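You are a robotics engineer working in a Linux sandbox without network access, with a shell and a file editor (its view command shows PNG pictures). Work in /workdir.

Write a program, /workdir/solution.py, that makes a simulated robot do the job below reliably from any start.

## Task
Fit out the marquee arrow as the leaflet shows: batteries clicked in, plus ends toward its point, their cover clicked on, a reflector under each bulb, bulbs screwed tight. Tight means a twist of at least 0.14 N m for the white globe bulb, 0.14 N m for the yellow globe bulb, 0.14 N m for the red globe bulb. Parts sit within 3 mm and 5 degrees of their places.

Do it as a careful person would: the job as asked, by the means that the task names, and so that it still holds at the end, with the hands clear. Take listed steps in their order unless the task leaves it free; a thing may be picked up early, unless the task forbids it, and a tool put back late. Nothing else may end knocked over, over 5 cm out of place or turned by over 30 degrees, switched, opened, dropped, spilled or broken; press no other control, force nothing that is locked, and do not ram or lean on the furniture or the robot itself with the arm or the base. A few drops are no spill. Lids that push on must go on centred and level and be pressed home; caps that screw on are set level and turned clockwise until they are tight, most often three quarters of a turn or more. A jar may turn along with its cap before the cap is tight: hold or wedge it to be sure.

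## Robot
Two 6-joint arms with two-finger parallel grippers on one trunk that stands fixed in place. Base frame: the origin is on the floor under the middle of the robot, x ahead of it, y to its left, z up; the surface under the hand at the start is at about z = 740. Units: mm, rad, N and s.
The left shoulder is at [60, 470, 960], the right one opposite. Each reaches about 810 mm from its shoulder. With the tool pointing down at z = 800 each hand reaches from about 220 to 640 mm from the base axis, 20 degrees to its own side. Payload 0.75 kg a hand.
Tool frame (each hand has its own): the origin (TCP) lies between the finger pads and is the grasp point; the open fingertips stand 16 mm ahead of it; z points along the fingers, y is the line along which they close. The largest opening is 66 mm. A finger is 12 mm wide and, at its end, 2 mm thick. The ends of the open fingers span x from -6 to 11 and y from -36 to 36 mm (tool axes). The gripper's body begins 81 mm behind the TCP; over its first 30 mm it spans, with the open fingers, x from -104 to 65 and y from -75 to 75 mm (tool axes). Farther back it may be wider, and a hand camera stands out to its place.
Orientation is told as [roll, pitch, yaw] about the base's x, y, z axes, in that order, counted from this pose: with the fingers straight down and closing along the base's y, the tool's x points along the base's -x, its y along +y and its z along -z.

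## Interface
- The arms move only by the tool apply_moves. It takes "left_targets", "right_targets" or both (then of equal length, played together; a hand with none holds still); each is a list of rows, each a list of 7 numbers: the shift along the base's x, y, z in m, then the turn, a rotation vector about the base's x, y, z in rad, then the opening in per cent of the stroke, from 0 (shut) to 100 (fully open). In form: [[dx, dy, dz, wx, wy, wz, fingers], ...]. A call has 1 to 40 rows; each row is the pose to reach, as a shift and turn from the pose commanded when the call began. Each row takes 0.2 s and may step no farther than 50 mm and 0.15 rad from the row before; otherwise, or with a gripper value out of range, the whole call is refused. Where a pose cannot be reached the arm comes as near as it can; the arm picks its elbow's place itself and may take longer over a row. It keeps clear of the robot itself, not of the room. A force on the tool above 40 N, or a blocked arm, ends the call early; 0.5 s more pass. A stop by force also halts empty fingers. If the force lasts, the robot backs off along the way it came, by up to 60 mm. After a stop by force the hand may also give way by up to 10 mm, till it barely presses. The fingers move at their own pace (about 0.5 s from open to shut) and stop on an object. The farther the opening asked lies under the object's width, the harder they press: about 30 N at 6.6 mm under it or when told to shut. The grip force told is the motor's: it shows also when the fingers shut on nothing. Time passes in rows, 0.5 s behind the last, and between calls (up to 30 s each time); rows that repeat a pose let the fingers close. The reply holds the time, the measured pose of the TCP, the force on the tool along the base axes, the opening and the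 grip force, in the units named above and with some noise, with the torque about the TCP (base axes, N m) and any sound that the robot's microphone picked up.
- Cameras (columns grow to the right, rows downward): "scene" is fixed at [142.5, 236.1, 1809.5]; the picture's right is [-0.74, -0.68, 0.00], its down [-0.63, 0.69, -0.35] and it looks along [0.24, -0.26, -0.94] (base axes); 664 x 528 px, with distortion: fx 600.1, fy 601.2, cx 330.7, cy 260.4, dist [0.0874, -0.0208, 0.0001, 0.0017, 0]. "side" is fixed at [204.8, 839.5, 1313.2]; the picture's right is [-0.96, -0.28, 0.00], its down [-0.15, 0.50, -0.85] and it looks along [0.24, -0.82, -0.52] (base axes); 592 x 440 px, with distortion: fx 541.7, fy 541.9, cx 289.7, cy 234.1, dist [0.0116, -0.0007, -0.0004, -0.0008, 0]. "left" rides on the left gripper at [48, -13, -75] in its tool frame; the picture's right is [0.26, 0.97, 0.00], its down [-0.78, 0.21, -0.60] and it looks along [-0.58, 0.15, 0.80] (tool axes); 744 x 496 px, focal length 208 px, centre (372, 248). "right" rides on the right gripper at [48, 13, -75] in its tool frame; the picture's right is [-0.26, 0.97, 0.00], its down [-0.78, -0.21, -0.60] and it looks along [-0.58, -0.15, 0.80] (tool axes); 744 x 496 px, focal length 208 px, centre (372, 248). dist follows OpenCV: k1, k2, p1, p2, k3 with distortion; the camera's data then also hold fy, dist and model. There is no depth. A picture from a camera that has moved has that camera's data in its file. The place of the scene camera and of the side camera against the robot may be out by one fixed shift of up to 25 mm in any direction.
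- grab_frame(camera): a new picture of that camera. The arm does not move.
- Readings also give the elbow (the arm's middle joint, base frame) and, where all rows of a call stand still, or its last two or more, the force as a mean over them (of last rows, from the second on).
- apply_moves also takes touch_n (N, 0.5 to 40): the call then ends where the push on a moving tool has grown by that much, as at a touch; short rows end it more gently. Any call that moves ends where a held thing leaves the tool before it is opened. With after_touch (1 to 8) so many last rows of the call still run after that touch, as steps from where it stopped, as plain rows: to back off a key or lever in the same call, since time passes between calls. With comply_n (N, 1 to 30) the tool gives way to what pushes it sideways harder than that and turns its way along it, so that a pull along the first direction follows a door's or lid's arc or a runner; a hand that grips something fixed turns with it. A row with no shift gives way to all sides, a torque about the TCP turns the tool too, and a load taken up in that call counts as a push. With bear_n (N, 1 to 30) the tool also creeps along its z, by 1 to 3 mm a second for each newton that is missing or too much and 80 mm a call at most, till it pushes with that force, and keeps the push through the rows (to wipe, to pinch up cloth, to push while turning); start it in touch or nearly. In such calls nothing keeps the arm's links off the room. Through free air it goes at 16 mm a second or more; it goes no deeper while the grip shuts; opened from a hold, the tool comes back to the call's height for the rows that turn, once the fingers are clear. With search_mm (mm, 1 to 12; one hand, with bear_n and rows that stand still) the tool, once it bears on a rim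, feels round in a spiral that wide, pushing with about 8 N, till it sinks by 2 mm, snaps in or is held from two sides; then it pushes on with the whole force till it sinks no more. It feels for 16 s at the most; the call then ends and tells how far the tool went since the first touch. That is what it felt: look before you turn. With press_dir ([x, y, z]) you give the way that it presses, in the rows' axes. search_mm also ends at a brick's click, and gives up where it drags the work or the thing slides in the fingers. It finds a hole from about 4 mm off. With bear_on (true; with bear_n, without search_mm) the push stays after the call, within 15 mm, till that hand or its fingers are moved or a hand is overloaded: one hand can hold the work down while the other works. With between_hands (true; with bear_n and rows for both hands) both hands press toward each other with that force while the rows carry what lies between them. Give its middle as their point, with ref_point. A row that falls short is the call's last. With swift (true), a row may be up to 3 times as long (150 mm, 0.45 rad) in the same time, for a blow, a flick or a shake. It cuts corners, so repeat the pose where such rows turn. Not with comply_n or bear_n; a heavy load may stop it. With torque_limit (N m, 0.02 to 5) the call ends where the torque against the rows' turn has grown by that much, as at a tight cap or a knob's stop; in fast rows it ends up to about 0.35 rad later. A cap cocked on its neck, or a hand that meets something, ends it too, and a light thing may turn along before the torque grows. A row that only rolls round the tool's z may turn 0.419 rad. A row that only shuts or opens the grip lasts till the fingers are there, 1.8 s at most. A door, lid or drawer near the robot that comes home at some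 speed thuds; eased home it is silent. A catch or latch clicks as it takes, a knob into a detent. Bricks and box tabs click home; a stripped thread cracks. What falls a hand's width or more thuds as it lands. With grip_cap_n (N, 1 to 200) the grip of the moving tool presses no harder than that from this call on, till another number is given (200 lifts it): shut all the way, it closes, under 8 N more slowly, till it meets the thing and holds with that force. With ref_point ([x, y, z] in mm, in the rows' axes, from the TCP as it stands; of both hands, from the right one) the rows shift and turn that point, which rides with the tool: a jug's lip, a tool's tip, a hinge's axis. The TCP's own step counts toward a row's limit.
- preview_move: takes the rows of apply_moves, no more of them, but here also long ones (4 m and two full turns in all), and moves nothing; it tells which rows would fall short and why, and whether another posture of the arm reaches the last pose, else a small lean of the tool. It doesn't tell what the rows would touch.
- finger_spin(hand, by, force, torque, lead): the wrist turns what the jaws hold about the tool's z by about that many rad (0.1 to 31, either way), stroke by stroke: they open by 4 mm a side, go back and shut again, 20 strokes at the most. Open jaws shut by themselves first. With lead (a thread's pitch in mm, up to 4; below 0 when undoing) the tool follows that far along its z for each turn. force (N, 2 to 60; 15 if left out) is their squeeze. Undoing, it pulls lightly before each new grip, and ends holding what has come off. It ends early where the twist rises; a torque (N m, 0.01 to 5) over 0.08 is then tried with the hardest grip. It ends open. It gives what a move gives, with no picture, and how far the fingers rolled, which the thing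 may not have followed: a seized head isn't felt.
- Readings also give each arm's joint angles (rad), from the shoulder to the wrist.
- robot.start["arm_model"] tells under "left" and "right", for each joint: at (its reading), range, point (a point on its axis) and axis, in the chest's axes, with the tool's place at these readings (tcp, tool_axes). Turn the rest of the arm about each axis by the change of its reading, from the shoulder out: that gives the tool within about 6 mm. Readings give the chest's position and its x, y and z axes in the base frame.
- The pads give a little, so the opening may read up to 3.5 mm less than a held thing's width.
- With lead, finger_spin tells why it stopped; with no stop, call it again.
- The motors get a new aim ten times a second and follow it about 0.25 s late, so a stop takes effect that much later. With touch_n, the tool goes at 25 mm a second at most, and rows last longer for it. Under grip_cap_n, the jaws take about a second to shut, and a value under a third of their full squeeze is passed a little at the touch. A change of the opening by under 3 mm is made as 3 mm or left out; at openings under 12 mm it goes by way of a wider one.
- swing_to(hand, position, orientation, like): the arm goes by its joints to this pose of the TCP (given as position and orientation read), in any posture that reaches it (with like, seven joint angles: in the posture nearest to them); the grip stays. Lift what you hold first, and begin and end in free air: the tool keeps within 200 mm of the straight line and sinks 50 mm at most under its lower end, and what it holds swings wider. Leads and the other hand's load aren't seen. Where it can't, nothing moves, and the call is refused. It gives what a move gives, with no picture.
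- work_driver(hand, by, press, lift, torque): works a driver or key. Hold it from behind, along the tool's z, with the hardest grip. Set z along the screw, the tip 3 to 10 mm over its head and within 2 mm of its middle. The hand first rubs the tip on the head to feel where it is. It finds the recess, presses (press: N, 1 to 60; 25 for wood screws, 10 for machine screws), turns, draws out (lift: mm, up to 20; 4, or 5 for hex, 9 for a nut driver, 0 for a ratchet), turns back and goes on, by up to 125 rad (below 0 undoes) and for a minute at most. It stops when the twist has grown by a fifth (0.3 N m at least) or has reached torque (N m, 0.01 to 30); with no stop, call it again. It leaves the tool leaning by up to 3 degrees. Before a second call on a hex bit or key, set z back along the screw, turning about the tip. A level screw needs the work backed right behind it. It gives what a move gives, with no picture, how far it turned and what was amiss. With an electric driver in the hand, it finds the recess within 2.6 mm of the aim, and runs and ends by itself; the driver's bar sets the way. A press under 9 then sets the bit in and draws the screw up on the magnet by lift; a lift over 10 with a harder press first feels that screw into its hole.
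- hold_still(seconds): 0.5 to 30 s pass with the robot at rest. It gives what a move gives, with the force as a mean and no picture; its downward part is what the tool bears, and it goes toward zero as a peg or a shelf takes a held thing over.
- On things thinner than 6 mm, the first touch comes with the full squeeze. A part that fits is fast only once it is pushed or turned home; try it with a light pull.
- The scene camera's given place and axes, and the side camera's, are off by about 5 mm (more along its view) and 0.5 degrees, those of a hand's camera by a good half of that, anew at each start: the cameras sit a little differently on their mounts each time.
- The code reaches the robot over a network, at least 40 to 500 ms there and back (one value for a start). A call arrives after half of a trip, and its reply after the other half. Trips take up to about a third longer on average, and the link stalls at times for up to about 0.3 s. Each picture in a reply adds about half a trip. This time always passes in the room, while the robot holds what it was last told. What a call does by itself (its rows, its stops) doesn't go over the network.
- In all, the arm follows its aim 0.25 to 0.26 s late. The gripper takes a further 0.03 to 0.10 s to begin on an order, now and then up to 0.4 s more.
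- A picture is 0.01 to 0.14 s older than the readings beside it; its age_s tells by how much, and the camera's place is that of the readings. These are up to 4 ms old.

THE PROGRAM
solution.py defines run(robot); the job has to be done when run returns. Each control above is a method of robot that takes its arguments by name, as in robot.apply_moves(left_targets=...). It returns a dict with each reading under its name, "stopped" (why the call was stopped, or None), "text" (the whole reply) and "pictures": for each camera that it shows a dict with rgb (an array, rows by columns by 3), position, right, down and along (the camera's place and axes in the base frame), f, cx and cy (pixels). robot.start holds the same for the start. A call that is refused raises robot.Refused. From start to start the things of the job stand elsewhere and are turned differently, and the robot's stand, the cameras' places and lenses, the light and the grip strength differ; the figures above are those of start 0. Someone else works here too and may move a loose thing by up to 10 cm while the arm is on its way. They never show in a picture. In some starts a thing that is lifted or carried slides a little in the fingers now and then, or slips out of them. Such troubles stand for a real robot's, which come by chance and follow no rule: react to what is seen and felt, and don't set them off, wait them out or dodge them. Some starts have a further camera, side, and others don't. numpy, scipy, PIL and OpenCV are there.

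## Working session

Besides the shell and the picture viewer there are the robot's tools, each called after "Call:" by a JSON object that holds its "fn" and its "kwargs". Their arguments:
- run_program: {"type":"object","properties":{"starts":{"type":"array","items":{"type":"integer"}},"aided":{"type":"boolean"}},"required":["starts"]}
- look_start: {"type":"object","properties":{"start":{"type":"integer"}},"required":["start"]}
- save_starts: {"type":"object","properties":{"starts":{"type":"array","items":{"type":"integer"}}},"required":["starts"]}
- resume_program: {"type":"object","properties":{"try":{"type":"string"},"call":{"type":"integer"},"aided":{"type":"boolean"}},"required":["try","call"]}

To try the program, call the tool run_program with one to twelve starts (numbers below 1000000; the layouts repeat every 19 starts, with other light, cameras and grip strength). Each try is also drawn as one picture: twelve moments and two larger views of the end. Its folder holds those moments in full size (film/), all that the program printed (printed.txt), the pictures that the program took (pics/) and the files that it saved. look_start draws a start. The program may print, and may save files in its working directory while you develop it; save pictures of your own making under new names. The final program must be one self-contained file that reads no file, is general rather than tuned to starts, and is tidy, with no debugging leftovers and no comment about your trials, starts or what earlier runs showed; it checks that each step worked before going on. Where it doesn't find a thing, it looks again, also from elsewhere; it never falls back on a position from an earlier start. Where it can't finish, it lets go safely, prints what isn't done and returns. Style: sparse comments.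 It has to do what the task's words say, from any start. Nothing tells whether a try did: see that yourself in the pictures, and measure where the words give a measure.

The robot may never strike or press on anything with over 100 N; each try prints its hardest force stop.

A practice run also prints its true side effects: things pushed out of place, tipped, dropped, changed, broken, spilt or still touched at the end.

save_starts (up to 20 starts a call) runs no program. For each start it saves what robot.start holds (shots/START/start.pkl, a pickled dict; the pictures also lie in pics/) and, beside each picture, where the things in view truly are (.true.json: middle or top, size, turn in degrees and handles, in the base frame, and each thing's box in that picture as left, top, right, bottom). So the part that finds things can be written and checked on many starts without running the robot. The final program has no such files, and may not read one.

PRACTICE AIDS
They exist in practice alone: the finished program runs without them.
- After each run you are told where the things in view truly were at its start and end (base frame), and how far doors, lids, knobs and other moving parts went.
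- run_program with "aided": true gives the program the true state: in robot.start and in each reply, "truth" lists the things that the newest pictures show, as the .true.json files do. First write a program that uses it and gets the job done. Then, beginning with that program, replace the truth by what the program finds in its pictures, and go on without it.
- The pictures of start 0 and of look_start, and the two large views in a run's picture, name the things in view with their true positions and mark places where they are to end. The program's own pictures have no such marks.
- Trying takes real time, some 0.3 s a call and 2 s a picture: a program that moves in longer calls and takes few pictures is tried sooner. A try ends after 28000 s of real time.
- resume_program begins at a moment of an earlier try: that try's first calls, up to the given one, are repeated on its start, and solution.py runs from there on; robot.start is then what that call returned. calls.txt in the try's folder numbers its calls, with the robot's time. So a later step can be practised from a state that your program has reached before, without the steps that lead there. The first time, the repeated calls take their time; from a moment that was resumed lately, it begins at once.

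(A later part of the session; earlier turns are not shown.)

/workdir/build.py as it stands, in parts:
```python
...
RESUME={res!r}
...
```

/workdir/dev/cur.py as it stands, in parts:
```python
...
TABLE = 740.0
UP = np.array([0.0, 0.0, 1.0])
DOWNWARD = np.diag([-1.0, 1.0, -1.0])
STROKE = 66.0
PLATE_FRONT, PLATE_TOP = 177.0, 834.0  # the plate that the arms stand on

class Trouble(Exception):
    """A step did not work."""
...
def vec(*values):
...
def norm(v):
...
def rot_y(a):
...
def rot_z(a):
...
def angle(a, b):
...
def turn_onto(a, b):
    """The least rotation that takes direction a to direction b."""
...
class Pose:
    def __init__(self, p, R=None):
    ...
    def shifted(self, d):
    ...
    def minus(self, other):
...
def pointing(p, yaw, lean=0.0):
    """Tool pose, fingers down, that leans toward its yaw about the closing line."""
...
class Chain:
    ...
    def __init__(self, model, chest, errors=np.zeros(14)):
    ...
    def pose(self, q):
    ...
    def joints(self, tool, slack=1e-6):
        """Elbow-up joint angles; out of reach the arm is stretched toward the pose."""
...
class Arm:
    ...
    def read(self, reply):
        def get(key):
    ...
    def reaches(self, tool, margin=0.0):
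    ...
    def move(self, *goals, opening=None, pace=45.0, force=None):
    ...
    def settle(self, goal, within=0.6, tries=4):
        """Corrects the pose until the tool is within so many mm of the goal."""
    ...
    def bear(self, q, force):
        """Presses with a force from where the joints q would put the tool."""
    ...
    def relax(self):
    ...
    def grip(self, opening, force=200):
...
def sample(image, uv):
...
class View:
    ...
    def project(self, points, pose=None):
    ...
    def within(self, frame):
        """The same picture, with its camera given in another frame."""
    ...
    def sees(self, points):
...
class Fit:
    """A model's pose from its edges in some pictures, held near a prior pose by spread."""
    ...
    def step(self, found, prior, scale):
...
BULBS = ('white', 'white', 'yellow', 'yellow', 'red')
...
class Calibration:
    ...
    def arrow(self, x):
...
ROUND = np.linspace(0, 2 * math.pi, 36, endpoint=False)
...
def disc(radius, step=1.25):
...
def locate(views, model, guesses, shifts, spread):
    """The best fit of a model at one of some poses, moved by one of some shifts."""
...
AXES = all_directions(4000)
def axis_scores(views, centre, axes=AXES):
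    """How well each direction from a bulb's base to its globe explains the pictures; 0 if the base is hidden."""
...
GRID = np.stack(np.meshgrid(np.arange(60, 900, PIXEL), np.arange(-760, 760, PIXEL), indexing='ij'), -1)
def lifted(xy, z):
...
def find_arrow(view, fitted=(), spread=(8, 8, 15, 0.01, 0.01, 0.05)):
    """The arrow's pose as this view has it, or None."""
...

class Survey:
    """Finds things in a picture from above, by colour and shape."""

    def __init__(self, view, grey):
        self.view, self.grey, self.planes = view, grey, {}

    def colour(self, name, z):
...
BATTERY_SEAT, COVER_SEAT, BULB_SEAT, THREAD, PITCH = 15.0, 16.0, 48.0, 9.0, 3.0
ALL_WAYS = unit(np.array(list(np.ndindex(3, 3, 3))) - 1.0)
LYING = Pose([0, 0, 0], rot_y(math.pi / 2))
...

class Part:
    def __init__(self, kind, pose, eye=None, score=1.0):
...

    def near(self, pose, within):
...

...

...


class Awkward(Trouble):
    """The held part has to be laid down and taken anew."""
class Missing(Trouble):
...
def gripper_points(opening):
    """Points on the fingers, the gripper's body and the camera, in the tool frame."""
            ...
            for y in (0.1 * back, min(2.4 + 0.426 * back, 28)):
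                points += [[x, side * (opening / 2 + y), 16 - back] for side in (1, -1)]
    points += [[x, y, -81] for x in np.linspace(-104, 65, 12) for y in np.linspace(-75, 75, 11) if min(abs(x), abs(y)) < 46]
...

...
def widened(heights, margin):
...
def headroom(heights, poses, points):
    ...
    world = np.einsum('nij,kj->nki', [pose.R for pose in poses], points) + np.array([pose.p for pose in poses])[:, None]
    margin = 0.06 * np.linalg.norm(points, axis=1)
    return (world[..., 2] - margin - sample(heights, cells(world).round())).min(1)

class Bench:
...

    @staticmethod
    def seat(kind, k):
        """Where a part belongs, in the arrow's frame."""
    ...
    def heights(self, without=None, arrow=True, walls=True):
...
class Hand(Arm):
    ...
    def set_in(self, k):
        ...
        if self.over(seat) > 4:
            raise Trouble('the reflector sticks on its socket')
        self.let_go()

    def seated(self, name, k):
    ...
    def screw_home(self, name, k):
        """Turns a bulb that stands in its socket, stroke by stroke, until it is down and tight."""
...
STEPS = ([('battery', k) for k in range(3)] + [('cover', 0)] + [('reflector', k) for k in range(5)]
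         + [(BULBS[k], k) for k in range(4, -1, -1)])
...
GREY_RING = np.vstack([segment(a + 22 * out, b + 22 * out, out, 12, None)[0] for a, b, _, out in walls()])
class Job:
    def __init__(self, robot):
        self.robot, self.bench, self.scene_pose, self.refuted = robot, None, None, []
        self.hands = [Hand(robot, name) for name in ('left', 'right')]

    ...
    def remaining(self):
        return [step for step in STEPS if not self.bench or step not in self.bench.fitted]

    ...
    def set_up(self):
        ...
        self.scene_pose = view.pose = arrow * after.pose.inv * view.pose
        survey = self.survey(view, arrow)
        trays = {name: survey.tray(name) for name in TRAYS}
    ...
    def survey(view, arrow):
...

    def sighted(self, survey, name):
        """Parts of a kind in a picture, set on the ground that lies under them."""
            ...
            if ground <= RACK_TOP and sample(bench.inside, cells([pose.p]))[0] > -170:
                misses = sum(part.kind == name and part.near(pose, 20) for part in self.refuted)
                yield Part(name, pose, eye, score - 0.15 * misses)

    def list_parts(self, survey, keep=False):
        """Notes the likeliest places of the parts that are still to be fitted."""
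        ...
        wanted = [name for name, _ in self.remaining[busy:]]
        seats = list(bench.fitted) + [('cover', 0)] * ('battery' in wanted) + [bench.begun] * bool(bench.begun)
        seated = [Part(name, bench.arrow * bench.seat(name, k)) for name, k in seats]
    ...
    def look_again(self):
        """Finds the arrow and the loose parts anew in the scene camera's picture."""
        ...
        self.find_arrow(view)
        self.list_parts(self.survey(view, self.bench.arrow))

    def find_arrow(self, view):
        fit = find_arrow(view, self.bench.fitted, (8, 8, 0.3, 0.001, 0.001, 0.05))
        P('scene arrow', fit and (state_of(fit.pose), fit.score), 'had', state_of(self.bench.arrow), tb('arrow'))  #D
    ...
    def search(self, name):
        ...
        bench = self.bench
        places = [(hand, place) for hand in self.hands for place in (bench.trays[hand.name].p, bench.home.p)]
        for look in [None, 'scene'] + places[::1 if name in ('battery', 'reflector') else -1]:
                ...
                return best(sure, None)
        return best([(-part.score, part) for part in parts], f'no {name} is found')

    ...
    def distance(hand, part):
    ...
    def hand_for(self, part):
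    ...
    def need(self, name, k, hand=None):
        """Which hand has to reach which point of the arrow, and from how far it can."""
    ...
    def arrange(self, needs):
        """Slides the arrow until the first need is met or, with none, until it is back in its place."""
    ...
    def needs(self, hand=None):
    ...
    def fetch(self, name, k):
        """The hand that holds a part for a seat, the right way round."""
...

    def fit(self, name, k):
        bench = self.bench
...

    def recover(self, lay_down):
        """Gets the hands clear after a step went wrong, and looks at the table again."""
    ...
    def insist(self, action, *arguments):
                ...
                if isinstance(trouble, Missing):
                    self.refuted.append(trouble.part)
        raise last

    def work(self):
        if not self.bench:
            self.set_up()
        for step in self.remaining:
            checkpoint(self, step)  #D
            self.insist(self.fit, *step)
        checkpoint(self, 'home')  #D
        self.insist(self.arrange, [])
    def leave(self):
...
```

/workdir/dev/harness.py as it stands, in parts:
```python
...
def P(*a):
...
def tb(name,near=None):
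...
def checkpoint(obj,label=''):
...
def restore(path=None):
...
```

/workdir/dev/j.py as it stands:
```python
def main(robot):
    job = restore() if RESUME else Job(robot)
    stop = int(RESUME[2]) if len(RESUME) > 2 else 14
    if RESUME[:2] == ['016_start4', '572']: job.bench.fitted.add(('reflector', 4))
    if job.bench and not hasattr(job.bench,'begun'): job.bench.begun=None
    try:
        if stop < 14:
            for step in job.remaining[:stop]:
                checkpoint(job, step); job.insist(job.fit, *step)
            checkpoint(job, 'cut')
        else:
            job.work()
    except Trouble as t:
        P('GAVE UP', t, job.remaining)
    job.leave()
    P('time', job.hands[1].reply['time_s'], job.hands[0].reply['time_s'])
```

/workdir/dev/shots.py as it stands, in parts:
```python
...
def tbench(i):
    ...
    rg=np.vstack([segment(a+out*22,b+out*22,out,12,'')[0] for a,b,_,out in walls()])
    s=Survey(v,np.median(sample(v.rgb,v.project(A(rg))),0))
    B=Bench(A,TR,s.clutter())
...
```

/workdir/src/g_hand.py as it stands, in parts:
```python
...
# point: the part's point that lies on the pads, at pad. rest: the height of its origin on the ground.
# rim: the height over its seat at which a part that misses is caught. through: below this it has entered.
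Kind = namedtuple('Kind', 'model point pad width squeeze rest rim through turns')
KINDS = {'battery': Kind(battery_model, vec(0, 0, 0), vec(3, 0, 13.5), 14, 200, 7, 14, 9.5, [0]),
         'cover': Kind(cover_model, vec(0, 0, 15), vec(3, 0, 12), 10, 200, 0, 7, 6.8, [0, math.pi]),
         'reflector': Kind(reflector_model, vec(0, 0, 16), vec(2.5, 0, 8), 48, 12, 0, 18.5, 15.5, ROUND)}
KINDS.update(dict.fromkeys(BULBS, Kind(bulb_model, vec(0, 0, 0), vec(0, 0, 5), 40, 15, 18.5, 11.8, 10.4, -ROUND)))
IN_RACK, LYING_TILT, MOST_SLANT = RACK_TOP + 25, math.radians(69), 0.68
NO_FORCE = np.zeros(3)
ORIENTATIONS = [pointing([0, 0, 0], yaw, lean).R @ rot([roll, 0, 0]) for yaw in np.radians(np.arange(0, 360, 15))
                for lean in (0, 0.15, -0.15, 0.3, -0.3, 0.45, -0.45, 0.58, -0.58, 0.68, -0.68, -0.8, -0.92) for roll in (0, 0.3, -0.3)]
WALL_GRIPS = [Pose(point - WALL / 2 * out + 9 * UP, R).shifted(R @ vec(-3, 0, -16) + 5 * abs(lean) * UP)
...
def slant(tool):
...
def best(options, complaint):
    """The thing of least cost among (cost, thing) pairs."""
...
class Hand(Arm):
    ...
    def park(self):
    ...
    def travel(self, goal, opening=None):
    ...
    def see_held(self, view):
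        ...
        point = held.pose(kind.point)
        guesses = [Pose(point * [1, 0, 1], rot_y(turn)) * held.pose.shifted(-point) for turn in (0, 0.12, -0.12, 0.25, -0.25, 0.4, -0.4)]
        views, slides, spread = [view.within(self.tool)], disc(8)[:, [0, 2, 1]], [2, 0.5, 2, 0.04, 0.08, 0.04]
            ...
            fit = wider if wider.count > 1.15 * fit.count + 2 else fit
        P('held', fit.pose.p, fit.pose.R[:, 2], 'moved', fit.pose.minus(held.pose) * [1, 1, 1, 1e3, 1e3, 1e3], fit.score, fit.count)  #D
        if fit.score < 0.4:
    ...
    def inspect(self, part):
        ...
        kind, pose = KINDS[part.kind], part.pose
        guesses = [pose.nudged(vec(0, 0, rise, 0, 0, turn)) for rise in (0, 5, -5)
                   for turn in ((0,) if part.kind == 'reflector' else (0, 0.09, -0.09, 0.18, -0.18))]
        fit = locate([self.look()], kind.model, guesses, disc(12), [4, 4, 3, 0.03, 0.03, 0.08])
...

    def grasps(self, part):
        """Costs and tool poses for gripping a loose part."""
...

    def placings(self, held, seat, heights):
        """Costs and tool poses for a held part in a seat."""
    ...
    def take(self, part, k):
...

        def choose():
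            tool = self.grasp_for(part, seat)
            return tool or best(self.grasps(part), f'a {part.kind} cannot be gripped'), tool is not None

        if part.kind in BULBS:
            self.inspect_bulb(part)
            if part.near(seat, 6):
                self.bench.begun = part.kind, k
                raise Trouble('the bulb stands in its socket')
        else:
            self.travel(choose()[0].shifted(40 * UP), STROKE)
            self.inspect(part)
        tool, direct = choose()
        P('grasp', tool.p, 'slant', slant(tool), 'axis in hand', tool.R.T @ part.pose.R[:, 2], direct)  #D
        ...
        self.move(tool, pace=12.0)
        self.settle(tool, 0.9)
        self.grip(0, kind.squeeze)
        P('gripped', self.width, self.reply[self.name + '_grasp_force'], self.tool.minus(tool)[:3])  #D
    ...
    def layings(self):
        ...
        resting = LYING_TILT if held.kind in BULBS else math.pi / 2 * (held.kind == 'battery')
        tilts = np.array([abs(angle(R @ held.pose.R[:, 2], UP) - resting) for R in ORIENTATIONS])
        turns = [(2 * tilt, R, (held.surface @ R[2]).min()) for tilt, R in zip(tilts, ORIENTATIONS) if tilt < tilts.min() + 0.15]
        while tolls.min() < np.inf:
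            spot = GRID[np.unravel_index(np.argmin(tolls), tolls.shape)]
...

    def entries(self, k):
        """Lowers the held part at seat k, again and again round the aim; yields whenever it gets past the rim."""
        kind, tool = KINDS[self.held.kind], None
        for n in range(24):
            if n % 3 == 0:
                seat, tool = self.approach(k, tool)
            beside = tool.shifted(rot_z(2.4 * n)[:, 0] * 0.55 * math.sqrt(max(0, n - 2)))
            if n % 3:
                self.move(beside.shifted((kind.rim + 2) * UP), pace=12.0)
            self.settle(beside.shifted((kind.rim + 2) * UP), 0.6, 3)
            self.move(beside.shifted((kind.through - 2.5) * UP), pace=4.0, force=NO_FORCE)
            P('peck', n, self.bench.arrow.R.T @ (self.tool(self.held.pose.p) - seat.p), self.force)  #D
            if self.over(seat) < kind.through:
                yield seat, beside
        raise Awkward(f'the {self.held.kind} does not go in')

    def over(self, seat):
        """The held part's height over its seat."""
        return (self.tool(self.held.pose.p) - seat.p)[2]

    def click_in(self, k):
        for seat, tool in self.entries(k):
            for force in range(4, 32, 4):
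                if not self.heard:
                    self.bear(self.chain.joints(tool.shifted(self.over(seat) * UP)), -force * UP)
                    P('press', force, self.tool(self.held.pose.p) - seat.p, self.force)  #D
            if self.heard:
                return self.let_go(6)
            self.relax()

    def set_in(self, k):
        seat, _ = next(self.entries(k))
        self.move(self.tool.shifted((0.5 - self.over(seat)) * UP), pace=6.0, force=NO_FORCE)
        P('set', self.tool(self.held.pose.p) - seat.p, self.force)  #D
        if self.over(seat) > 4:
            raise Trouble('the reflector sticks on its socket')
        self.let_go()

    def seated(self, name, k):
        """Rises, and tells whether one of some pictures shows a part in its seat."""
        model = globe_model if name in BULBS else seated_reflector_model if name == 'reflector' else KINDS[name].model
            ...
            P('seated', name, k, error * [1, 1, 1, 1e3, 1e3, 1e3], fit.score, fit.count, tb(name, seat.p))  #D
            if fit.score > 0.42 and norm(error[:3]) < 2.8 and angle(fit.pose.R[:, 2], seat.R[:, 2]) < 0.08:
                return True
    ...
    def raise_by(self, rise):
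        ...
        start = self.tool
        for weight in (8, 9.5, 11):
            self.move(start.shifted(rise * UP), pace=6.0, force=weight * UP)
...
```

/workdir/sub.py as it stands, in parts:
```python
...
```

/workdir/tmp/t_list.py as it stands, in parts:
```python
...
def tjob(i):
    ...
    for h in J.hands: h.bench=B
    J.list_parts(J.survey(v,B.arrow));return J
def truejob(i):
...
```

View /workdir/tmp/a.png

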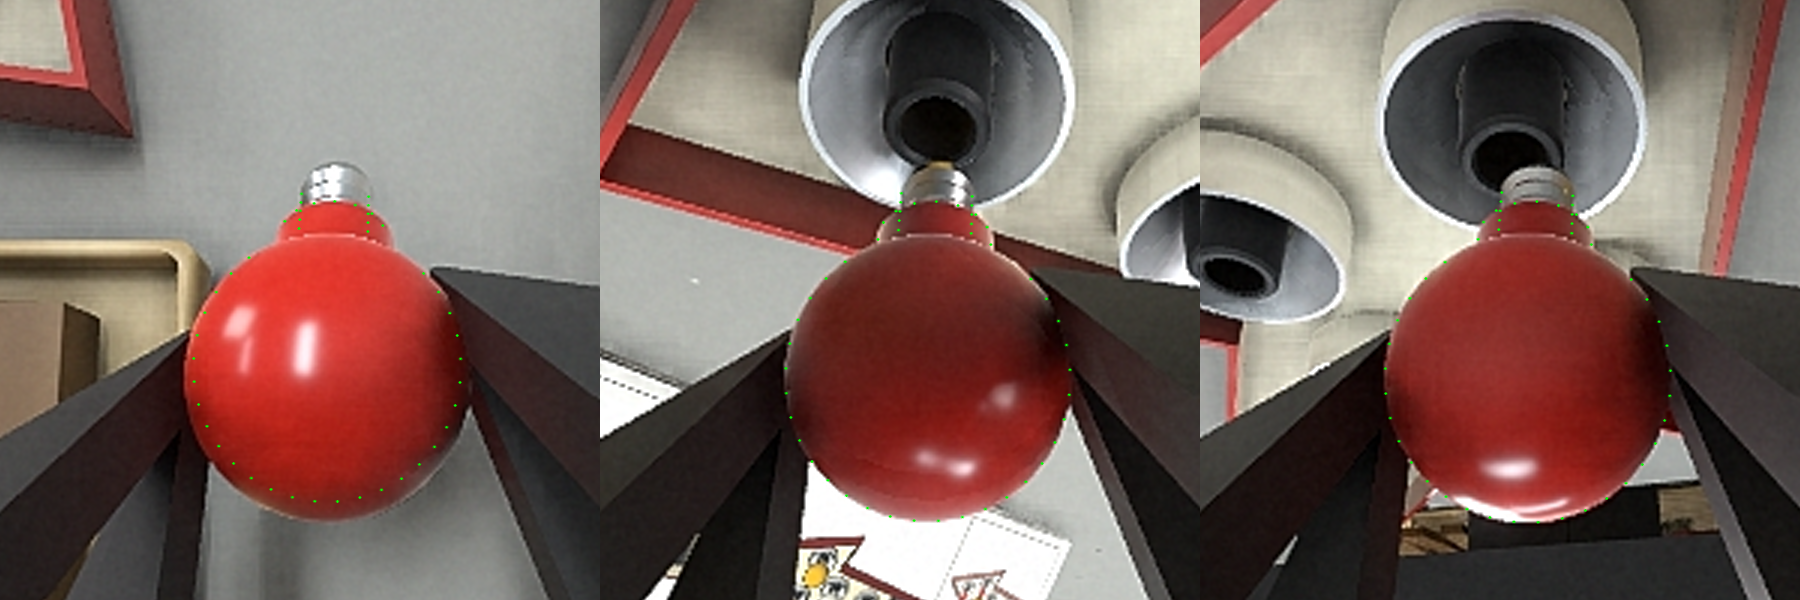

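```bash
cd /workdir && cat > tmp/ed.py <<'E'
from sub import *
s=open(G).read()
def cut(a,b,new):
    global s
    i=s.index(a);j=s.index(b,i);s=s[:i]+new+s[j:]
cut("        guesses = [Pose(point * [1, 0, 1], rot_y(turn))","        P('held'",'''        turns = (0,) if held.kind in BULBS else (0, 0.12, -0.12, 0.25, -0.25, 0.4, -0.4)
        guesses = [Pose(point * [1, 0, 1], rot_y(turn)) * held.pose.shifted(-point) for turn in turns]
        views, spread = [view.within(self.tool)], [2, 0.5, 2, 0.04, 0.08, 0.04]
        fit = Fit(views, kind.model, guesses[0], spread, (5, 3, 2, 2))
        wider = locate(views, kind.model, guesses, disc(8)[:, [0, 2, 1]], spread)
        fit = wider if wider.count > 1.15 * fit.count + 2 else fit
        if held.kind in BULBS and axis_scores(views, fit.pose.p, fit.pose.R.T[2:])[0] < -3:
            axis = AXES[np.argmax(axis_scores(views, fit.pose.p) + 4 * AXES @ fit.pose.R[:, 2])]
            fit = Fit(views, kind.model, Pose(fit.pose.p, turn_onto(UP, axis)), spread, (5, 3, 2, 2))
''')
cut("    def grasps(self, part):","    def placings(",'''    def grasps(self, part, depth=1.0):
        """Costs and tool poses for gripping a loose part, with the fingertips reaching that share of their usual depth."""
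        kind, axes = KINDS[part.kind], part.pose.R
        if part.kind in BULBS:
            turns = [R for R in ORIENTATIONS if abs(R[:, 1] @ axes[:, 2]) < 0.72]
        else:
            level = axes @ LYING.R.T if part.kind == 'battery' else axes
            turns = [level @ pointing(UP, yaw, lean).R for lean in (0, 0.15, -0.15, 0.3, -0.3, 0.45, -0.45)
                     for yaw in (ROUND[::2] if part.kind == 'reflector' else (0, math.pi))]
        pad = vec(*kind.pad[:2], FINGERTIP - depth * (FINGERTIP - kind.pad[2]))
        poses = [Pose(part.pose(kind.point) - R @ pad, R) for R in turns]
        costs = self.rate(poses, self.bench.heights(part), kind.width + 12)
        costs += [4 * max(0, abs(R[:, 1] @ axes[:, 2]) - 0.35) for R in turns]
        return [(cost + slant(pose) ** 2, pose) for cost, pose in zip(costs, poses) if cost < np.inf]

    def grasp_aside(self, part):
        """The best grasp for laying a part down elsewhere; a bulb that has its base up is to come down on its side."""
        options = [(cost + 3 * (1 - depth), tool) for depth in (1, 0.7, 0.4) for cost, tool in self.grasps(part, depth)]
        if not options:
            raise Missing(part, 'cannot be gripped')
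        if part.kind in BULBS:
            options = [(cost + 4 * max(0, angle(-part.pose.R[:, 2], tool.R[:, 2]) - 1.7), tool) for cost, tool in options]
        return best(options, None)

''')
cut("        def choose():","        tool, direct = choose()",'''        def choose():
            tool = self.grasp_for(part, seat)
            return tool or self.grasp_aside(part), tool is not None

        if part.kind in BULBS:
            self.inspect_bulb(part)
        else:
            self.travel(self.grasp_aside(part).shifted(40 * UP), STROKE)
            self.inspect(part)
        if part.near(seat, 6) and (part.kind in BULBS or angle(part.pose.R[:, 2], seat.R[:, 2]) < 0.1):
            self.bench.begun = part.kind, k
            raise Trouble(f'the {part.kind} is in its seat already')
''')
s=s.replace("        self.settle(tool, 0.9)\n","        self.settle(tool, 1.3, 6)\n        P('settled', self.tool.minus(tool)[:3])  #D\n")
s=s.replace("for rise in (0, 5, -5)\n","for rise in (0, 5, -5, 11, 17)\n")
cut("        tilts = np.array([abs(angle(R @ held","        while tolls.min()",'''        surface, fingers = held.surface, gripper_points(kind.width + 12)
        turns = []
        for R in ORIENTATIONS:
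            low = (surface @ R[2]).min()
            fall = max(0, low + 1.5 - (fingers @ R[2] - MARGIN * np.linalg.norm(fingers, axis=1)).min())
            turns.append((2 * abs(angle(R @ held.pose.R[:, 2], UP) - resting) + fall / 10, R, low - fall))
        least = min(turn[0] for turn in turns)
        turns = [turn for turn in turns if turn[0] < least + 0.4]
''')
cut("    def entries(self, k):","    def set_in(",'''    def entries(self, k):
        """Lowers the held part at seat k, again and again round the aim; yields whenever it gets past the rim."""
        kind, tool = KINDS[self.held.kind], None
        for n in range(21):
            beside = rot_z(2.4 * n)[:, 0] * 0.55 * math.sqrt(max(0, n - 2))
            if n % 3 == 0 or not tool:
                seat, tool = self.approach(k, tool)
            else:
                self.move(tool.shifted(beside + (kind.rim + 2) * UP), pace=12.0)
            self.settle(tool.shifted(beside + (kind.rim + 2) * UP), 0.6, 3)
            self.move(tool.shifted(beside + kind.aim * UP), pace=4.0, force=NO_FORCE)
            P('peck', n, self.bench.arrow.R.T @ (self.tool(self.held.pose.p) - seat.p), self.force)  #D
            if self.over(seat) < kind.through:
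                yield seat, tool.shifted(beside)
                self.move(self.tool.shifted((kind.rim + 10) * UP))
                tool = None
        raise Awkward(f'the {self.held.kind} does not go in')

    def over(self, seat):
        """The held part's height over its seat."""
        return (self.tool(self.held.pose.p) - seat.p)[2]

    def press(self, tool, most):
        """Presses down at a pose's place, harder and harder; tells whether something clicks home."""
        self.clicked = False
        for force in range(4, most + 1, 4):
            if not self.clicked:
                self.bear(self.chain.joints(Pose([*tool.p[:2], self.tool.p[2]], tool.R)), -force * UP)
                P('press', force, self.tool.p - tool.p, self.force, self.clicked)  #D
        self.relax()
        return self.clicked

    def click_on(self, k):
        for _, tool in self.entries(k):
            if self.press(tool, 32):
                return self.let_go(6)

    def lay_in(self, k):
        """Lays the held battery level in its slot; a pinch is too weak to press it home for certain."""
        for seat, tool in self.entries(k):
            if self.press(tool, 8):
                return self.let_go(5)
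            self.see_held(self.look())
            P('lying', angle(self.tool.R @ self.held.pose.R[:, 2], seat.R[:, 2]), self.over(seat))  #D
            if angle(self.tool.R @ self.held.pose.R[:, 2], seat.R[:, 2]) < 0.1 and self.over(seat) < 9:
                self.bench.begun = 'battery', k
                return self.let_go(5)

    def push_home(self, name, k):
        """Presses a battery that lies in its slot down with the fingertips until it clicks."""
        bench, kind = self.bench, KINDS[name]
        above = Part(name, (bench.arrow * bench.seat(name, k)).shifted(24 * UP))
        tool = best([(cost + norm(pose.minus(self.tool)[3:]), pose) for cost, pose in self.grasps(above)], 'the slot is out of reach')
        self.travel(tool, kind.width + 8)
        seat = self.see_arrow(self.look()) * bench.seat(name, k)
        self.grip(4)
        tool = tool.shifted(seat.p + kind.rest * UP - tool([kind.pad[0], 0, FINGERTIP]))
        self.settle(tool.shifted(9 * UP), 1.0)
        self.move(tool.shifted(4 * UP), pace=4.0, force=NO_FORCE)
        if not self.press(tool, 32) and (self.tool.p - tool.p)[2] > 1.2:
            bench.begun = None
            raise Trouble('the battery does not click in')
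        self.move(self.tool.shifted(8 * UP))
        self.grip(kind.width + 14)

''')
s=s.replace("rest rim through turns')","rest rim aim through turns')")
s=s.replace("vec(3, 0, 13.5), 14, 200, 7, 14, 9.5, [0])","vec(3, 0, 12), 14, 200, 7, 14, 7, 11.2, [0])")
s=s.replace("10, 200, 0, 7, 6.8, [0","10, 200, 0, 7, 4, 6.2, [0")
s=s.replace("18.5, 15.5, ROUND","18.5, 13, 15.5, ROUND")
s=s.replace("11.8, 10.4, -ROUND","11.8, 7.9, 10.4, -ROUND")
s=s.replace("# rim: the height over its seat at which a part that misses is caught. through: below this it has entered.","# Heights over its seat: at rim a part that misses is caught; it is lowered toward aim; below through it has entered.")
s=s.replace("0.68, -0.68, -0.8, -0.92)","0.68, -0.68, 0.8, -0.8, 0.92, -0.92)")
s=s.replace("for weight in (8, 9.5, 11):","for weight in (6, 8, 9.5, 11):")
s=s.replace("if fit.score > 0.42 and norm(error[:3]) < 2.8","if fit.score > 0.36 and norm(error[:3]) < 2.8")
open(G,'w').write(s)
f=E if 'class Part' in open(E).read() else F
sub(f,"    margin = 0.06 * np.linalg.norm(points, axis=1)\n    return (world[..., 2] - margin - sample","    return (world[..., 2] - MARGIN * np.linalg.norm(points, axis=1) - sample")
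sub(f,"ALL_WAYS = ","MARGIN = 0.06  # room kept under a point of the hand, per mm that it lies from the tool's origin\nALL_WAYS = ")
sub(A,"STROKE = 66.0\n","STROKE, FINGERTIP = 66.0, 16.0\n")
sub(f,"16 - back]","FINGERTIP - back]")

s=open(H).read()
s=s.replace('''        self.robot, self.bench, self.scene_pose, self.refuted = robot, None, None, []
''','''        self.robot, self.bench, self.scene_pose = robot, None, None
        self.steps, self.refuted = STEPS, []
''').replace("for step in STEPS if not","for step in self.steps if not")
cut("    @staticmethod\n    def survey(view, arrow):","    def sighted(",'''    def survey(self, view):
        bench = self.bench
        return Survey(view, lifted(GRID[(widened(bench.heights(), 10) == TABLE) & (bench.inside > -40)], TABLE))

''')
s=s.replace("survey = self.survey(view, arrow)","survey = Survey(view, arrow(GREY_RING))")
s=s.replace("self.survey(view, self.bench.arrow)","self.survey(view)")
s=s.replace('''                misses = sum(part.kind == name and part.near(pose, 20) for part in self.refuted)
                yield Part(name, pose, eye, score - 0.15 * misses)''','''                model = globe_model if name in BULBS else KINDS[name].model
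                outline = Fit([survey.view], model, pose, [3, 3, 0.5, 0.01, 0.01, 0.08], (3, 2, 2)).score
                misses = sum(part.kind == name and part.near(pose, 20) for part in self.refuted)
                yield Part(name, pose, eye, 0.6 * score + 0.4 * outline - 0.15 * misses)''')
s=s.replace("seats = list(bench.fitted) + [('cover', 0)] * ('battery' in wanted) + [bench.begun] * bool(bench.begun)","seats = list(bench.filled) + [('cover', 0)] * ('battery' in wanted)")
s=s.replace("find_arrow(view, self.bench.fitted,","find_arrow(view, self.bench.filled,")
cut("        places = [(hand, place) for hand","        return best([(-part.score",'''        strips = [(hand, y * hand.side) for hand in self.hands[::-1 if name in BULBS else 1] for y in (330, 110, 550)]
        for look in [None, 'scene'] + strips:
            if look == 'scene':
                self.look_again()
            elif look:
                hand, y = look
                self.park(but=hand)
                hand.travel(pointing([430, y, 1030], -hand.side * math.pi / 2), None if hand.held else STROKE)
                self.list_parts(self.survey(hand.look()), keep=True)
            parts = [part for part in bench.loose if part.kind == name]
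            likely = [(self.distance(self.hand_for(part), part) - 2000 * min(part.score, 0.68), part)
                      for part in parts if part.score > 0.52]
            if likely:
                return best(likely, None)
''')
cut("    def fit(self, name, k):","    def recover(",'''    def fit(self):
        bench, (name, k) = self.bench, self.remaining[0]
        if bench.begun:
            hand = self.need(name, k)[0]
            self.arrange(self.needs())
        else:
            hand = next((hand for hand in self.hands if hand.held), None) or self.fetch(name, k)
            {'battery': hand.lay_in, 'cover': hand.click_on, 'reflector': hand.set_in}.get(name, hand.start_thread)(k)
        if bench.begun and name != 'reflector':
            (hand.screw_home if name in BULBS else hand.push_home)(name, k)
        if not hand.seated(name, k):
            raise Trouble(f'the {name} is not in its seat')
        bench.fitted.add((name, k))
        bench.begun, self.refuted = None, []

''')
s=s.replace('''                    self.refuted.append(trouble.part)
''','''                    self.refuted.append(trouble.part)
                    if trouble.part.kind in BULBS and attempt > 1:
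                        self.steps = sorted(self.steps, key=lambda step: step[0] == trouble.part.kind)
''')
s=s.replace('''        for step in self.remaining:
            checkpoint(self, step)  #D
            self.insist(self.fit, *step)
''','''        while self.remaining:
            checkpoint(self, self.remaining[0])  #D
            self.insist(self.fit)
''')
open(H,'w').write(s)
f=E if 'class Survey' in open(E).read() else F
sub(f,'''    def __init__(self, view, grey):
        self.view, self.grey, self.planes = view, grey, {}
''','''    def __init__(self, view, bare):
        """bare: points of the table on which nothing lies."""
        bare = bare[view.sees(bare)] if view.sees(bare).any() else bare
        self.view, self.grey, self.planes = view, np.median(sample(view.rgb, view.project(bare)), 0), {}
''')
E
python3 tmp/ed.py && python3 build.py - && grep -n "def seated" -A16 src/g_hand.py; cat tmp/t_gr.py; cat tmp/t_put.py
```

```text
438:    def seated(self, name, k):
439-        """Rises, and tells whether one of some pictures shows a part in its seat."""
440-        model = globe_model if name in BULBS else seated_reflector_model if name == 'reflector' else KINDS[name].model
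441-        for rise, turn in ((30, 0), (10, 0.6), (10, 0.6)):
442-            turn *= np.sign(self.q[5])
443-            self.move(Pose(self.tool.p + rise * UP, self.tool.R @ rot_z(-turn)))
444-            view = self.look()
445-            seat = self.see_arrow(view) * self.bench.seat(name, k)
446-            fit = Fit([view], model, seat, [2, 2, 3, 0.06, 0.06, 0.06], (5, 3, 2, 2))
447-            error = fit.pose.minus(seat)
448-            P('seated', name, k, error * [1, 1, 1, 1e3, 1e3, 1e3], fit.score, fit.count, tb(name, seat.p))  #D
449-            if fit.score > 0.36 and norm(error[:3]) < 2.8 and angle(fit.pose.R[:, 2], seat.R[:, 2]) < 0.08:
450-                return True
451-        return False
452-
453-    # Screwing a bulb in
454-
from t_list import *
import sys
print(pointing([0,0,0],0,0.5).R)
for i in range(19):
    J=truejob(i);B=J.bench;h=J.hands[1];B.loose=[p for p in B.loose if p.kind in BULBS]
    v=reg(i)
    for p in B.loose:
        tl=angle(p.pose.R[:,2],UP)
        if tl>0.1:
            c=p.pose.p-9*p.pose.R[:,2];out=[]
            f=locate([v],globe_model,[Pose([*c[:2],B.ground_at(c)+19])],disc(12),[4,4,.5,.01,.01,.01]);d=(f.pose.p-c)[:2]
            for y in np.radians(np.arange(0,360,30)):
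                R=rot_z(y)@rot_y(tl);p.pose=Pose([*(c+9*R[:,2])[:2],B.ground_at(c)+19],R);g=h.grasps(p)
                out.append('%4.1f'%min(x for x,_ in g) if g else '  --')
            print(i,p.kind[0],c.round(),'t%.0f d%.0f'%(np.degrees(tl),J.distance(h,p)),'h~%.0f'%(np.degrees(heading(d))%360),' '.join(out))
            p.pose=f.pose
from t_list import *
import sys
for i in map(int,sys.argv[1:]):
    J=truejob(i);B=J.bench;h=J.hands[1];B.loose=[p for p in B.loose if p.kind in BULBS];B.fitted=set(STEPS[:9])
    J.park=lambda but=None:None;J.find_arrow=lambda v:None;J.scene=lambda:None
    for a in J.hands: a.park=lambda:None;a.slide=lambda g,ar:setattr(B,'arrow',ar[-1])
    for name,k in STEPS[9:]:
        J.arrange(J.needs())
        part=min([p for p in B.loose if p.kind==name],key=lambda p:J.distance(h,p));seat=B.arrow*B.seat(name,k)
        if not h.grasp_for(part,seat):
            t=time.time();tool=best(h.grasps(part),'no grasp');h.q=h.chain.joints(tool.shifted(28*UP));h.held=Part(name,tool.inv*part.pose);B.loose.remove(part)
            out=[]
            h.travel=lambda *a:None;h.move=lambda g,**k:out.append(g);h.let_go=lambda w:None
            cur.P=lambda *a:print(i,name,*[x.round(2) if hasattr(x,'round') else x for x in a],end=' ') if a[0]=='put down' else None
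            h.put_down(seat);part=B.loose[-1];h.held=None;print('%.1fs'%(time.time()-t))
        B.loose.remove(part);B.fitted.add((name,k))
```

```bash
cd /workdir && cat > tmp/ed.py <<'E'
from sub import *
s=open(G).read()
def cut(a,b,new):
    global s
    i=s.index(a);j=s.index(b,i);s=s[:i]+new+s[j:]
cut("    def seated(self, name, k):","    # Screwing a bulb in",'''    def check_seat(self, name, k):
        """Makes sure, by one of some pictures, that a reflector or a bulb sits in its place."""
        bench, model = self.bench, globe_model if name in BULBS else seated_reflector_model
        if norm(self.tool.p - bench.arrow(bench.seat(name, k).p)) > 60:
            self.hover(name, k, STROKE)
        for rise, turn in ((30, 0), (10, 0.6), (10, 0.6)):
            self.move(Pose(self.tool.p + rise * UP, self.tool.R @ rot_z(-turn * np.sign(self.q[5]))))
            view = self.look()
            seat = self.see_arrow(view) * bench.seat(name, k)
            fit = Fit([view], model, seat, [2, 2, 3, 0.06, 0.06, 0.06], (5, 3, 2, 2))
            P('seated', name, k, fit.pose.minus(seat) * [1, 1, 1, 1e3, 1e3, 1e3], fit.score, fit.count, tb(name, seat.p))  #D
            if fit.score > 0.36 and norm(fit.pose.p - seat.p) < 2.8 and angle(fit.pose.R[:, 2], UP) < 0.08:
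                return
        bench.begun = bench.begun if name in BULBS else None
        raise Trouble(f'the {name} is not in its seat')

''')
cut("    def push_home(self, name, k):","        seat = self.see_arrow(self.look()) * bench.seat(name, k)\n        self.grip(4)",'''    def hover(self, name, k, opening):
        """Goes to just over the part in a seat, turning the hand as little as it can."""
        above = Part(name, (self.bench.arrow * self.bench.seat(name, k)).shifted(24 * UP))
        options = [(cost + norm(pose.minus(self.tool)[3:]), pose) for cost, pose in self.grasps(above)]
        tool = best(options, f'the seat of the {name} is out of reach')
        self.travel(tool, opening)
        return tool

    def push_home(self, name, k):
        """Presses a battery that lies in its slot down with the fingertips until it clicks."""
        bench, kind = self.bench, KINDS[name]
        tool = self.hover(name, k, kind.width + 10)
''')
s=s.replace('''        self.move(self.tool.shifted(8 * UP))
        self.grip(kind.width + 14)

''','\n')
s=s.replace('''            raise Trouble('the reflector sticks on its socket')
''','''            raise Trouble('the reflector sticks on its socket')
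        self.bench.begun = 'reflector', k
''')
s=s.replace("if part.near(seat, 6) and (part.kind in BULBS or angle(part.pose.R[:, 2], seat.R[:, 2]) < 0.1):","if part.kind != 'cover' and part.near(seat, 6) and (part.kind in BULBS or angle(part.pose.R[:, 2], seat.R[:, 2]) < 0.1):")
open(G,'w').write(s)
s=open(H).read()
cut("        if bench.begun and name != 'reflector':","        bench.fitted.add",'''        if bench.begun and name == 'battery':
            hand.push_home(name, k)
        elif bench.begun:
            if name in BULBS:
                hand.screw_home(name, k)
            hand.check_seat(name, k)
''')
s=s.replace('''            self.arrange(self.needs())
        else:''','''            self.arrange(self.needs())
            self.park(but=hand)
        else:''')
open(H,'w').write(s)
sub('tmp/t_list.py','J.survey(v,B.arrow)','J.survey(v)')
sub('dev/shots.py','Survey(v,np.median(sample(v.rgb,v.project(A(rg))),0))','Survey(v,A(rg))')
sub('tmp/t_gr.py','''g=h.grasps(p)
                out.append('%4.1f'%min(x for x,_ in g) if g else '  --')''','''g=[d for d in (1,.7,.4) if h.grasps(p,d)]
                out.append('%4.1f'%g[0] if g else '  --')''')
sub('tmp/t_put.py',"tool=best(h.grasps(part),'no grasp')","tool=h.grasp_aside(part)")
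open('dev/j.py','w').write('''def main(robot):
    job = restore() if RESUME else Job(robot)
    stop = int(RESUME[2]) if len(RESUME) > 2 else 14
    if not hasattr(job, 'steps'): job.steps = STEPS
    for h in job.hands: h.clicked = False
    try:
        if stop < 14:
            if not job.bench: job.set_up()
            for _ in job.remaining[:stop]:
                checkpoint(job, job.remaining[0]); job.insist(job.fit)
            checkpoint(job, 'cut')
        else:
            job.work()
    except Trouble as t:
        P('GAVE UP', t, job.remaining)
    job.leave()
    P('time', job.hands[1].reply['time_s'], job.hands[0].reply['time_s'])
''')
E
python3 tmp/ed.py && python3 build.py - && (./py tmp/t_list.py > tmp/r1.txt & ./py tmp/t_gr.py > tmp/r2.txt; wait; cut -c1-200 tmp/r1.txt; tail -n +4 tmp/r2.txt)
cat > tmp/a.py <<'E'
from t_list import *
J=tjob(0)
for h in J.hands:
    print([ (h.reaches(pointing([430,y*h.side,1030],-h.side*math.pi/2)),h.reaches(pointing([430,y*h.side,1030],h.side*math.pi/2))) for y in (330,110,550)])
E
./py tmp/a.py
```

```text
0 14 bat3/1.0 cov2/1.0 bat5/1.0 ref2/0.9 whi7/0.9 ref3/0.9 ref3/0.9 whi2/0.9 ref3/0.9 yel2/0.9 ref3/0.8 red2/0.8 !!yel14/0.5 !!bat20/0.4 2.3s
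1 14 bat4/1.0 ref3/1.0 ref4/1.0 ref4/1.0 whi4/1.0 ref3/1.0 bat4/1.0 ref5/1.0 bat4/0.9 yel4/0.9 yel4/0.8 red7/0.8 cov8/0.7 whi6/0.5 2.3s
2 13 bat2/1.0 ref1/1.0 whi11/1.0 bat3/1.0 ref1/1.0 ref2/1.0 ref4/1.0 cov6/1.0 ref2/1.0 bat4/0.9 red4/0.7 yel13/0.6 yel8/0.6 2.3s
3 12 bat0/1.0 bat1/1.0 cov3/1.0 bat1/0.9 whi3/0.8 yel4/0.8 ref1/0.8 ref1/0.8 red5/0.7 yel8/0.7 ref1/0.7 !!whi110/0.6 2.3s
4 13 bat3/1.0 bat3/1.0 bat5/0.9 ref1/0.9 ref1/0.9 ref4/0.9 ref2/0.9 ref3/0.9 whi2/0.9 whi7/0.8 red8/0.8 yel3/0.8 cov12/0.5 2.3s
5 12 cov3/1.0 bat3/1.0 whi5/1.0 bat4/1.0 bat4/1.0 whi11/0.9 yel3/0.9 yel3/0.8 red3/0.8 ref3/0.7 ref3/0.6 ref8/0.4 2.3s
6 13 ref4/1.0 ref5/1.0 cov3/1.0 yel3/0.9 ref6/0.9 whi0/0.9 ref6/0.9 bat4/0.9 bat5/0.9 red11/0.9 whi9/0.9 yel3/0.8 ref2/0.6 2.3s
7 14 ref3/1.0 ref4/1.0 ref4/1.0 ref5/1.0 ref3/1.0 bat2/1.0 whi3/1.0 bat4/0.9 whi5/0.9 bat2/0.9 yel4/0.9 yel5/0.8 red5/0.8 !!cov393/0.5 2.3s
8 14 ref3/1.0 bat1/1.0 ref4/1.0 ref1/1.0 whi0/1.0 whi3/1.0 ref1/1.0 cov4/1.0 bat2/1.0 ref4/1.0 yel3/0.9 bat1/0.9 yel3/0.9 red8/0.8 2.2s
9 14 whi3/1.0 bat1/1.0 bat1/0.9 ref2/0.9 ref2/0.9 whi5/0.9 yel3/0.9 cov6/0.9 ref2/0.8 ref1/0.8 bat4/0.8 yel4/0.8 red7/0.7 ref4/0.5 2.3s
10 14 whi5/1.0 ref3/1.0 bat2/0.9 cov3/0.9 whi3/0.9 ref4/0.9 ref3/0.9 yel2/0.9 ref4/0.9 ref4/0.9 yel3/0.9 bat3/0.9 red3/0.9 bat3/0.8 2.2s
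11 14 whi2/1.0 bat2/1.0 ref1/0.9 ref1/0.9 ref1/0.9 ref2/0.9 bat2/0.9 whi10/0.9 yel2/0.8 cov4/0.8 yel3/0.8 ref2/0.8 bat4/0.8 red10/0.8 2.3s
12 14 whi4/1.0 ref3/1.0 bat2/1.0 cov6/1.0 ref2/0.9 bat4/0.9 whi6/0.9 ref3/0.9 ref3/0.9 bat3/0.9 ref2/0.9 yel5/0.8 yel6/0.8 red6/0.8 2.3s
13 14 whi6/1.0 bat1/1.0 whi1/0.9 bat3/0.9 bat3/0.9 ref3/0.9 cov5/0.9 yel4/0.8 ref3/0.8 ref3/0.8 ref0/0.8 yel6/0.8 ref3/0.7 red4/0.7 2.4s
14 14 ref1/1.0 ref1/1.0 ref1/1.0 bat1/0.9 whi2/0.9 whi2/0.9 ref1/0.9 bat1/0.9 red4/0.7 yel7/0.7 yel12/0.6 !!cov452/0.5 bat5/0.5 ref4/0.5 2.4s
15 14 bat3/1.0 whi7/1.0 bat4/1.0 ref2/1.0 whi3/0.9 ref4/0.9 yel5/0.9 ref2/0.9 ref2/0.9 bat4/0.9 ref4/0.8 yel1/0.7 cov3/0.7 !!red419/0.4 2.4s
16 12 ref0/1.0 ref1/0.9 whi4/0.9 bat1/0.9 ref1/0.9 ref1/0.9 bat1/0.9 ref1/0.9 yel5/0.8 red11/0.8 !!cov260/0.5 !!bat19/0.5 2.3s
17 14 ref6/1.0 whi1/1.0 ref5/1.0 ref5/1.0 ref4/1.0 bat6/1.0 bat4/0.9 whi8/0.9 yel3/0.9 cov1/0.9 yel1/0.9 red7/0.8 ref2/0.7 !!bat16/0.5 2.3s
18 14 bat2/1.0 ref3/1.0 whi4/1.0 bat2/1.0 bat2/1.0 ref3/0.9 ref3/0.9 ref2/0.9 ref2/0.9 whi10/0.9 yel5/0.9 yel3/0.8 red2/0.8 !!cov151/0.6 2.3s
0 w [ 690. -273.  755.] t69 d666 h~59  1.0  1.0  1.0  1.0  1.0  1.0  1.0  1.0  1.0  1.0  1.0  1.0
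1 r [ 543. -223.  755.] t69 d547 h~91  1.0  1.0  1.0  1.0  1.0  1.0  1.0  1.0  1.0  1.0  1.0  1.0
3 w [ 649. -268.  755.] t69 d628 h~44  1.0  1.0  1.0  1.0  1.0  1.0  1.0  1.0  1.0  1.0  1.0  1.0
4 w [ 550. -263.  755.] t69 d537 h~298  1.0  1.0  1.0  1.0  1.0  1.0  1.0  1.0  1.0  1.0  1.0  1.0
4 r [ 627. -331.  762.] t112 d590 h~203  1.0  1.0  1.0  1.0  1.0  1.0  1.0  1.0  1.0  1.0  1.0  1.0
5 w [ 345. -291.  759.] t69 d341 h~49  1.0  1.0  1.0  1.0  1.0  1.0  1.0  1.0  1.0  1.0  1.0  1.0
6 w [ 622. -233.  766.] t156 d612 h~9  1.0  1.0  1.0  1.0  1.0  1.0  1.0  1.0  1.0  1.0  1.0  1.0
7 w [ 648. -305.  755.] t69 d617 h~154  1.0  1.0  1.0  1.0  1.0  1.0  1.0  1.0  1.0  1.0  1.0  1.0
7 r [ 555. -215.  755.] t69 d562 h~304  1.0  1.0  1.0  1.0  1.0  1.0  1.0  1.0  1.0  1.0  1.0  1.0
8 r [ 625. -283.  755.] t69 d601 h~336  1.0  1.0  1.0  1.0  1.0  1.0  1.0  1.0  1.0  1.0  1.0  1.0
9 w [ 651. -500.  755.] t69 d599 h~256  1.0  1.0  1.0  0.4  1.0  1.0  1.0  1.0  1.0  1.0  1.0  1.0
10 w [ 523. -165.  766.] t156 d556 h~115  1.0  1.0  1.0  1.0  1.0  1.0  1.0  1.0  1.0  1.0  1.0  1.0
11 w [ 464. -154.  755.] t69 d516 h~63  1.0  1.0  1.0  1.0  1.0  1.0  1.0  1.0  1.0  1.0  1.0  1.0
11 r [ 425. -225.  759.] t69 d444 h~226  1.0  1.0  1.0  1.0  1.0  1.0  1.0  1.0  1.0  1.0  1.0  1.0
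12 w [ 636. -259.  755.] t69 d619 h~192  1.0  1.0  1.0  1.0  1.0  1.0  1.0  1.0  1.0  1.0  1.0  1.0
13 w [ 681. -369.  755.] t69 d636 h~305  1.0  1.0  1.0  1.0  1.0  1.0  1.0  1.0  1.0  1.0  1.0  1.0
14 r [ 601. -189.  755.] t69 d614 h~256  1.0  1.0  1.0  1.0  1.0  1.0  1.0  1.0  1.0  1.0  1.0  1.0
15 w [ 727. -312.  755.] t69 d692 h~30  1.0  1.0  1.0  0.7  1.0  1.0  1.0  1.0  1.0  1.0  1.0  1.0
15 r [ 448. -208.  766.] t112 d472 h~211  1.0  1.0  1.0  1.0  1.0  1.0  1.0  1.0  0.7  0.7  1.0  1.0
16 r [ 688. -272.  755.] t69 d664 h~171  1.0  1.0  1.0  1.0  1.0  1.0  1.0  1.0  1.0  1.0  1.0  1.0
17 w [ 362. -289.  766.] t112 d356 h~323  1.0  1.0  1.0  1.0  1.0  1.0  1.0  1.0  1.0  1.0  1.0  1.0
18 w [ 560. -434.  755.] t69 d508 h~99  1.0  1.0  1.0  1.0  1.0  1.0  1.0  1.0  1.0  1.0  1.0  1.0
[(True, True), (True, True), (True, True)]
[(True, True), (True, True), (True, True)]
```

```bash
cd /workdir && ls && wc -l src/*.py && ls runs | tail -12
```

```text
build.py
dev
pics
py
runs
shots
solution.py
src
start0
sub.py
tmp
trc
   370 src/a_core.py
   269 src/b_see.py
    84 src/c_cal.py
   130 src/d_parts.py
   185 src/e_survey.py
   238 src/f_bench.py
   613 src/g_hand.py
   275 src/h_job.py
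  2164 total
021_start1
022_start4
023_start4
024_start4
025_start19
025_start21
025_start25
025_start26
025_start28
025_start29
025_start33
025_start34
```

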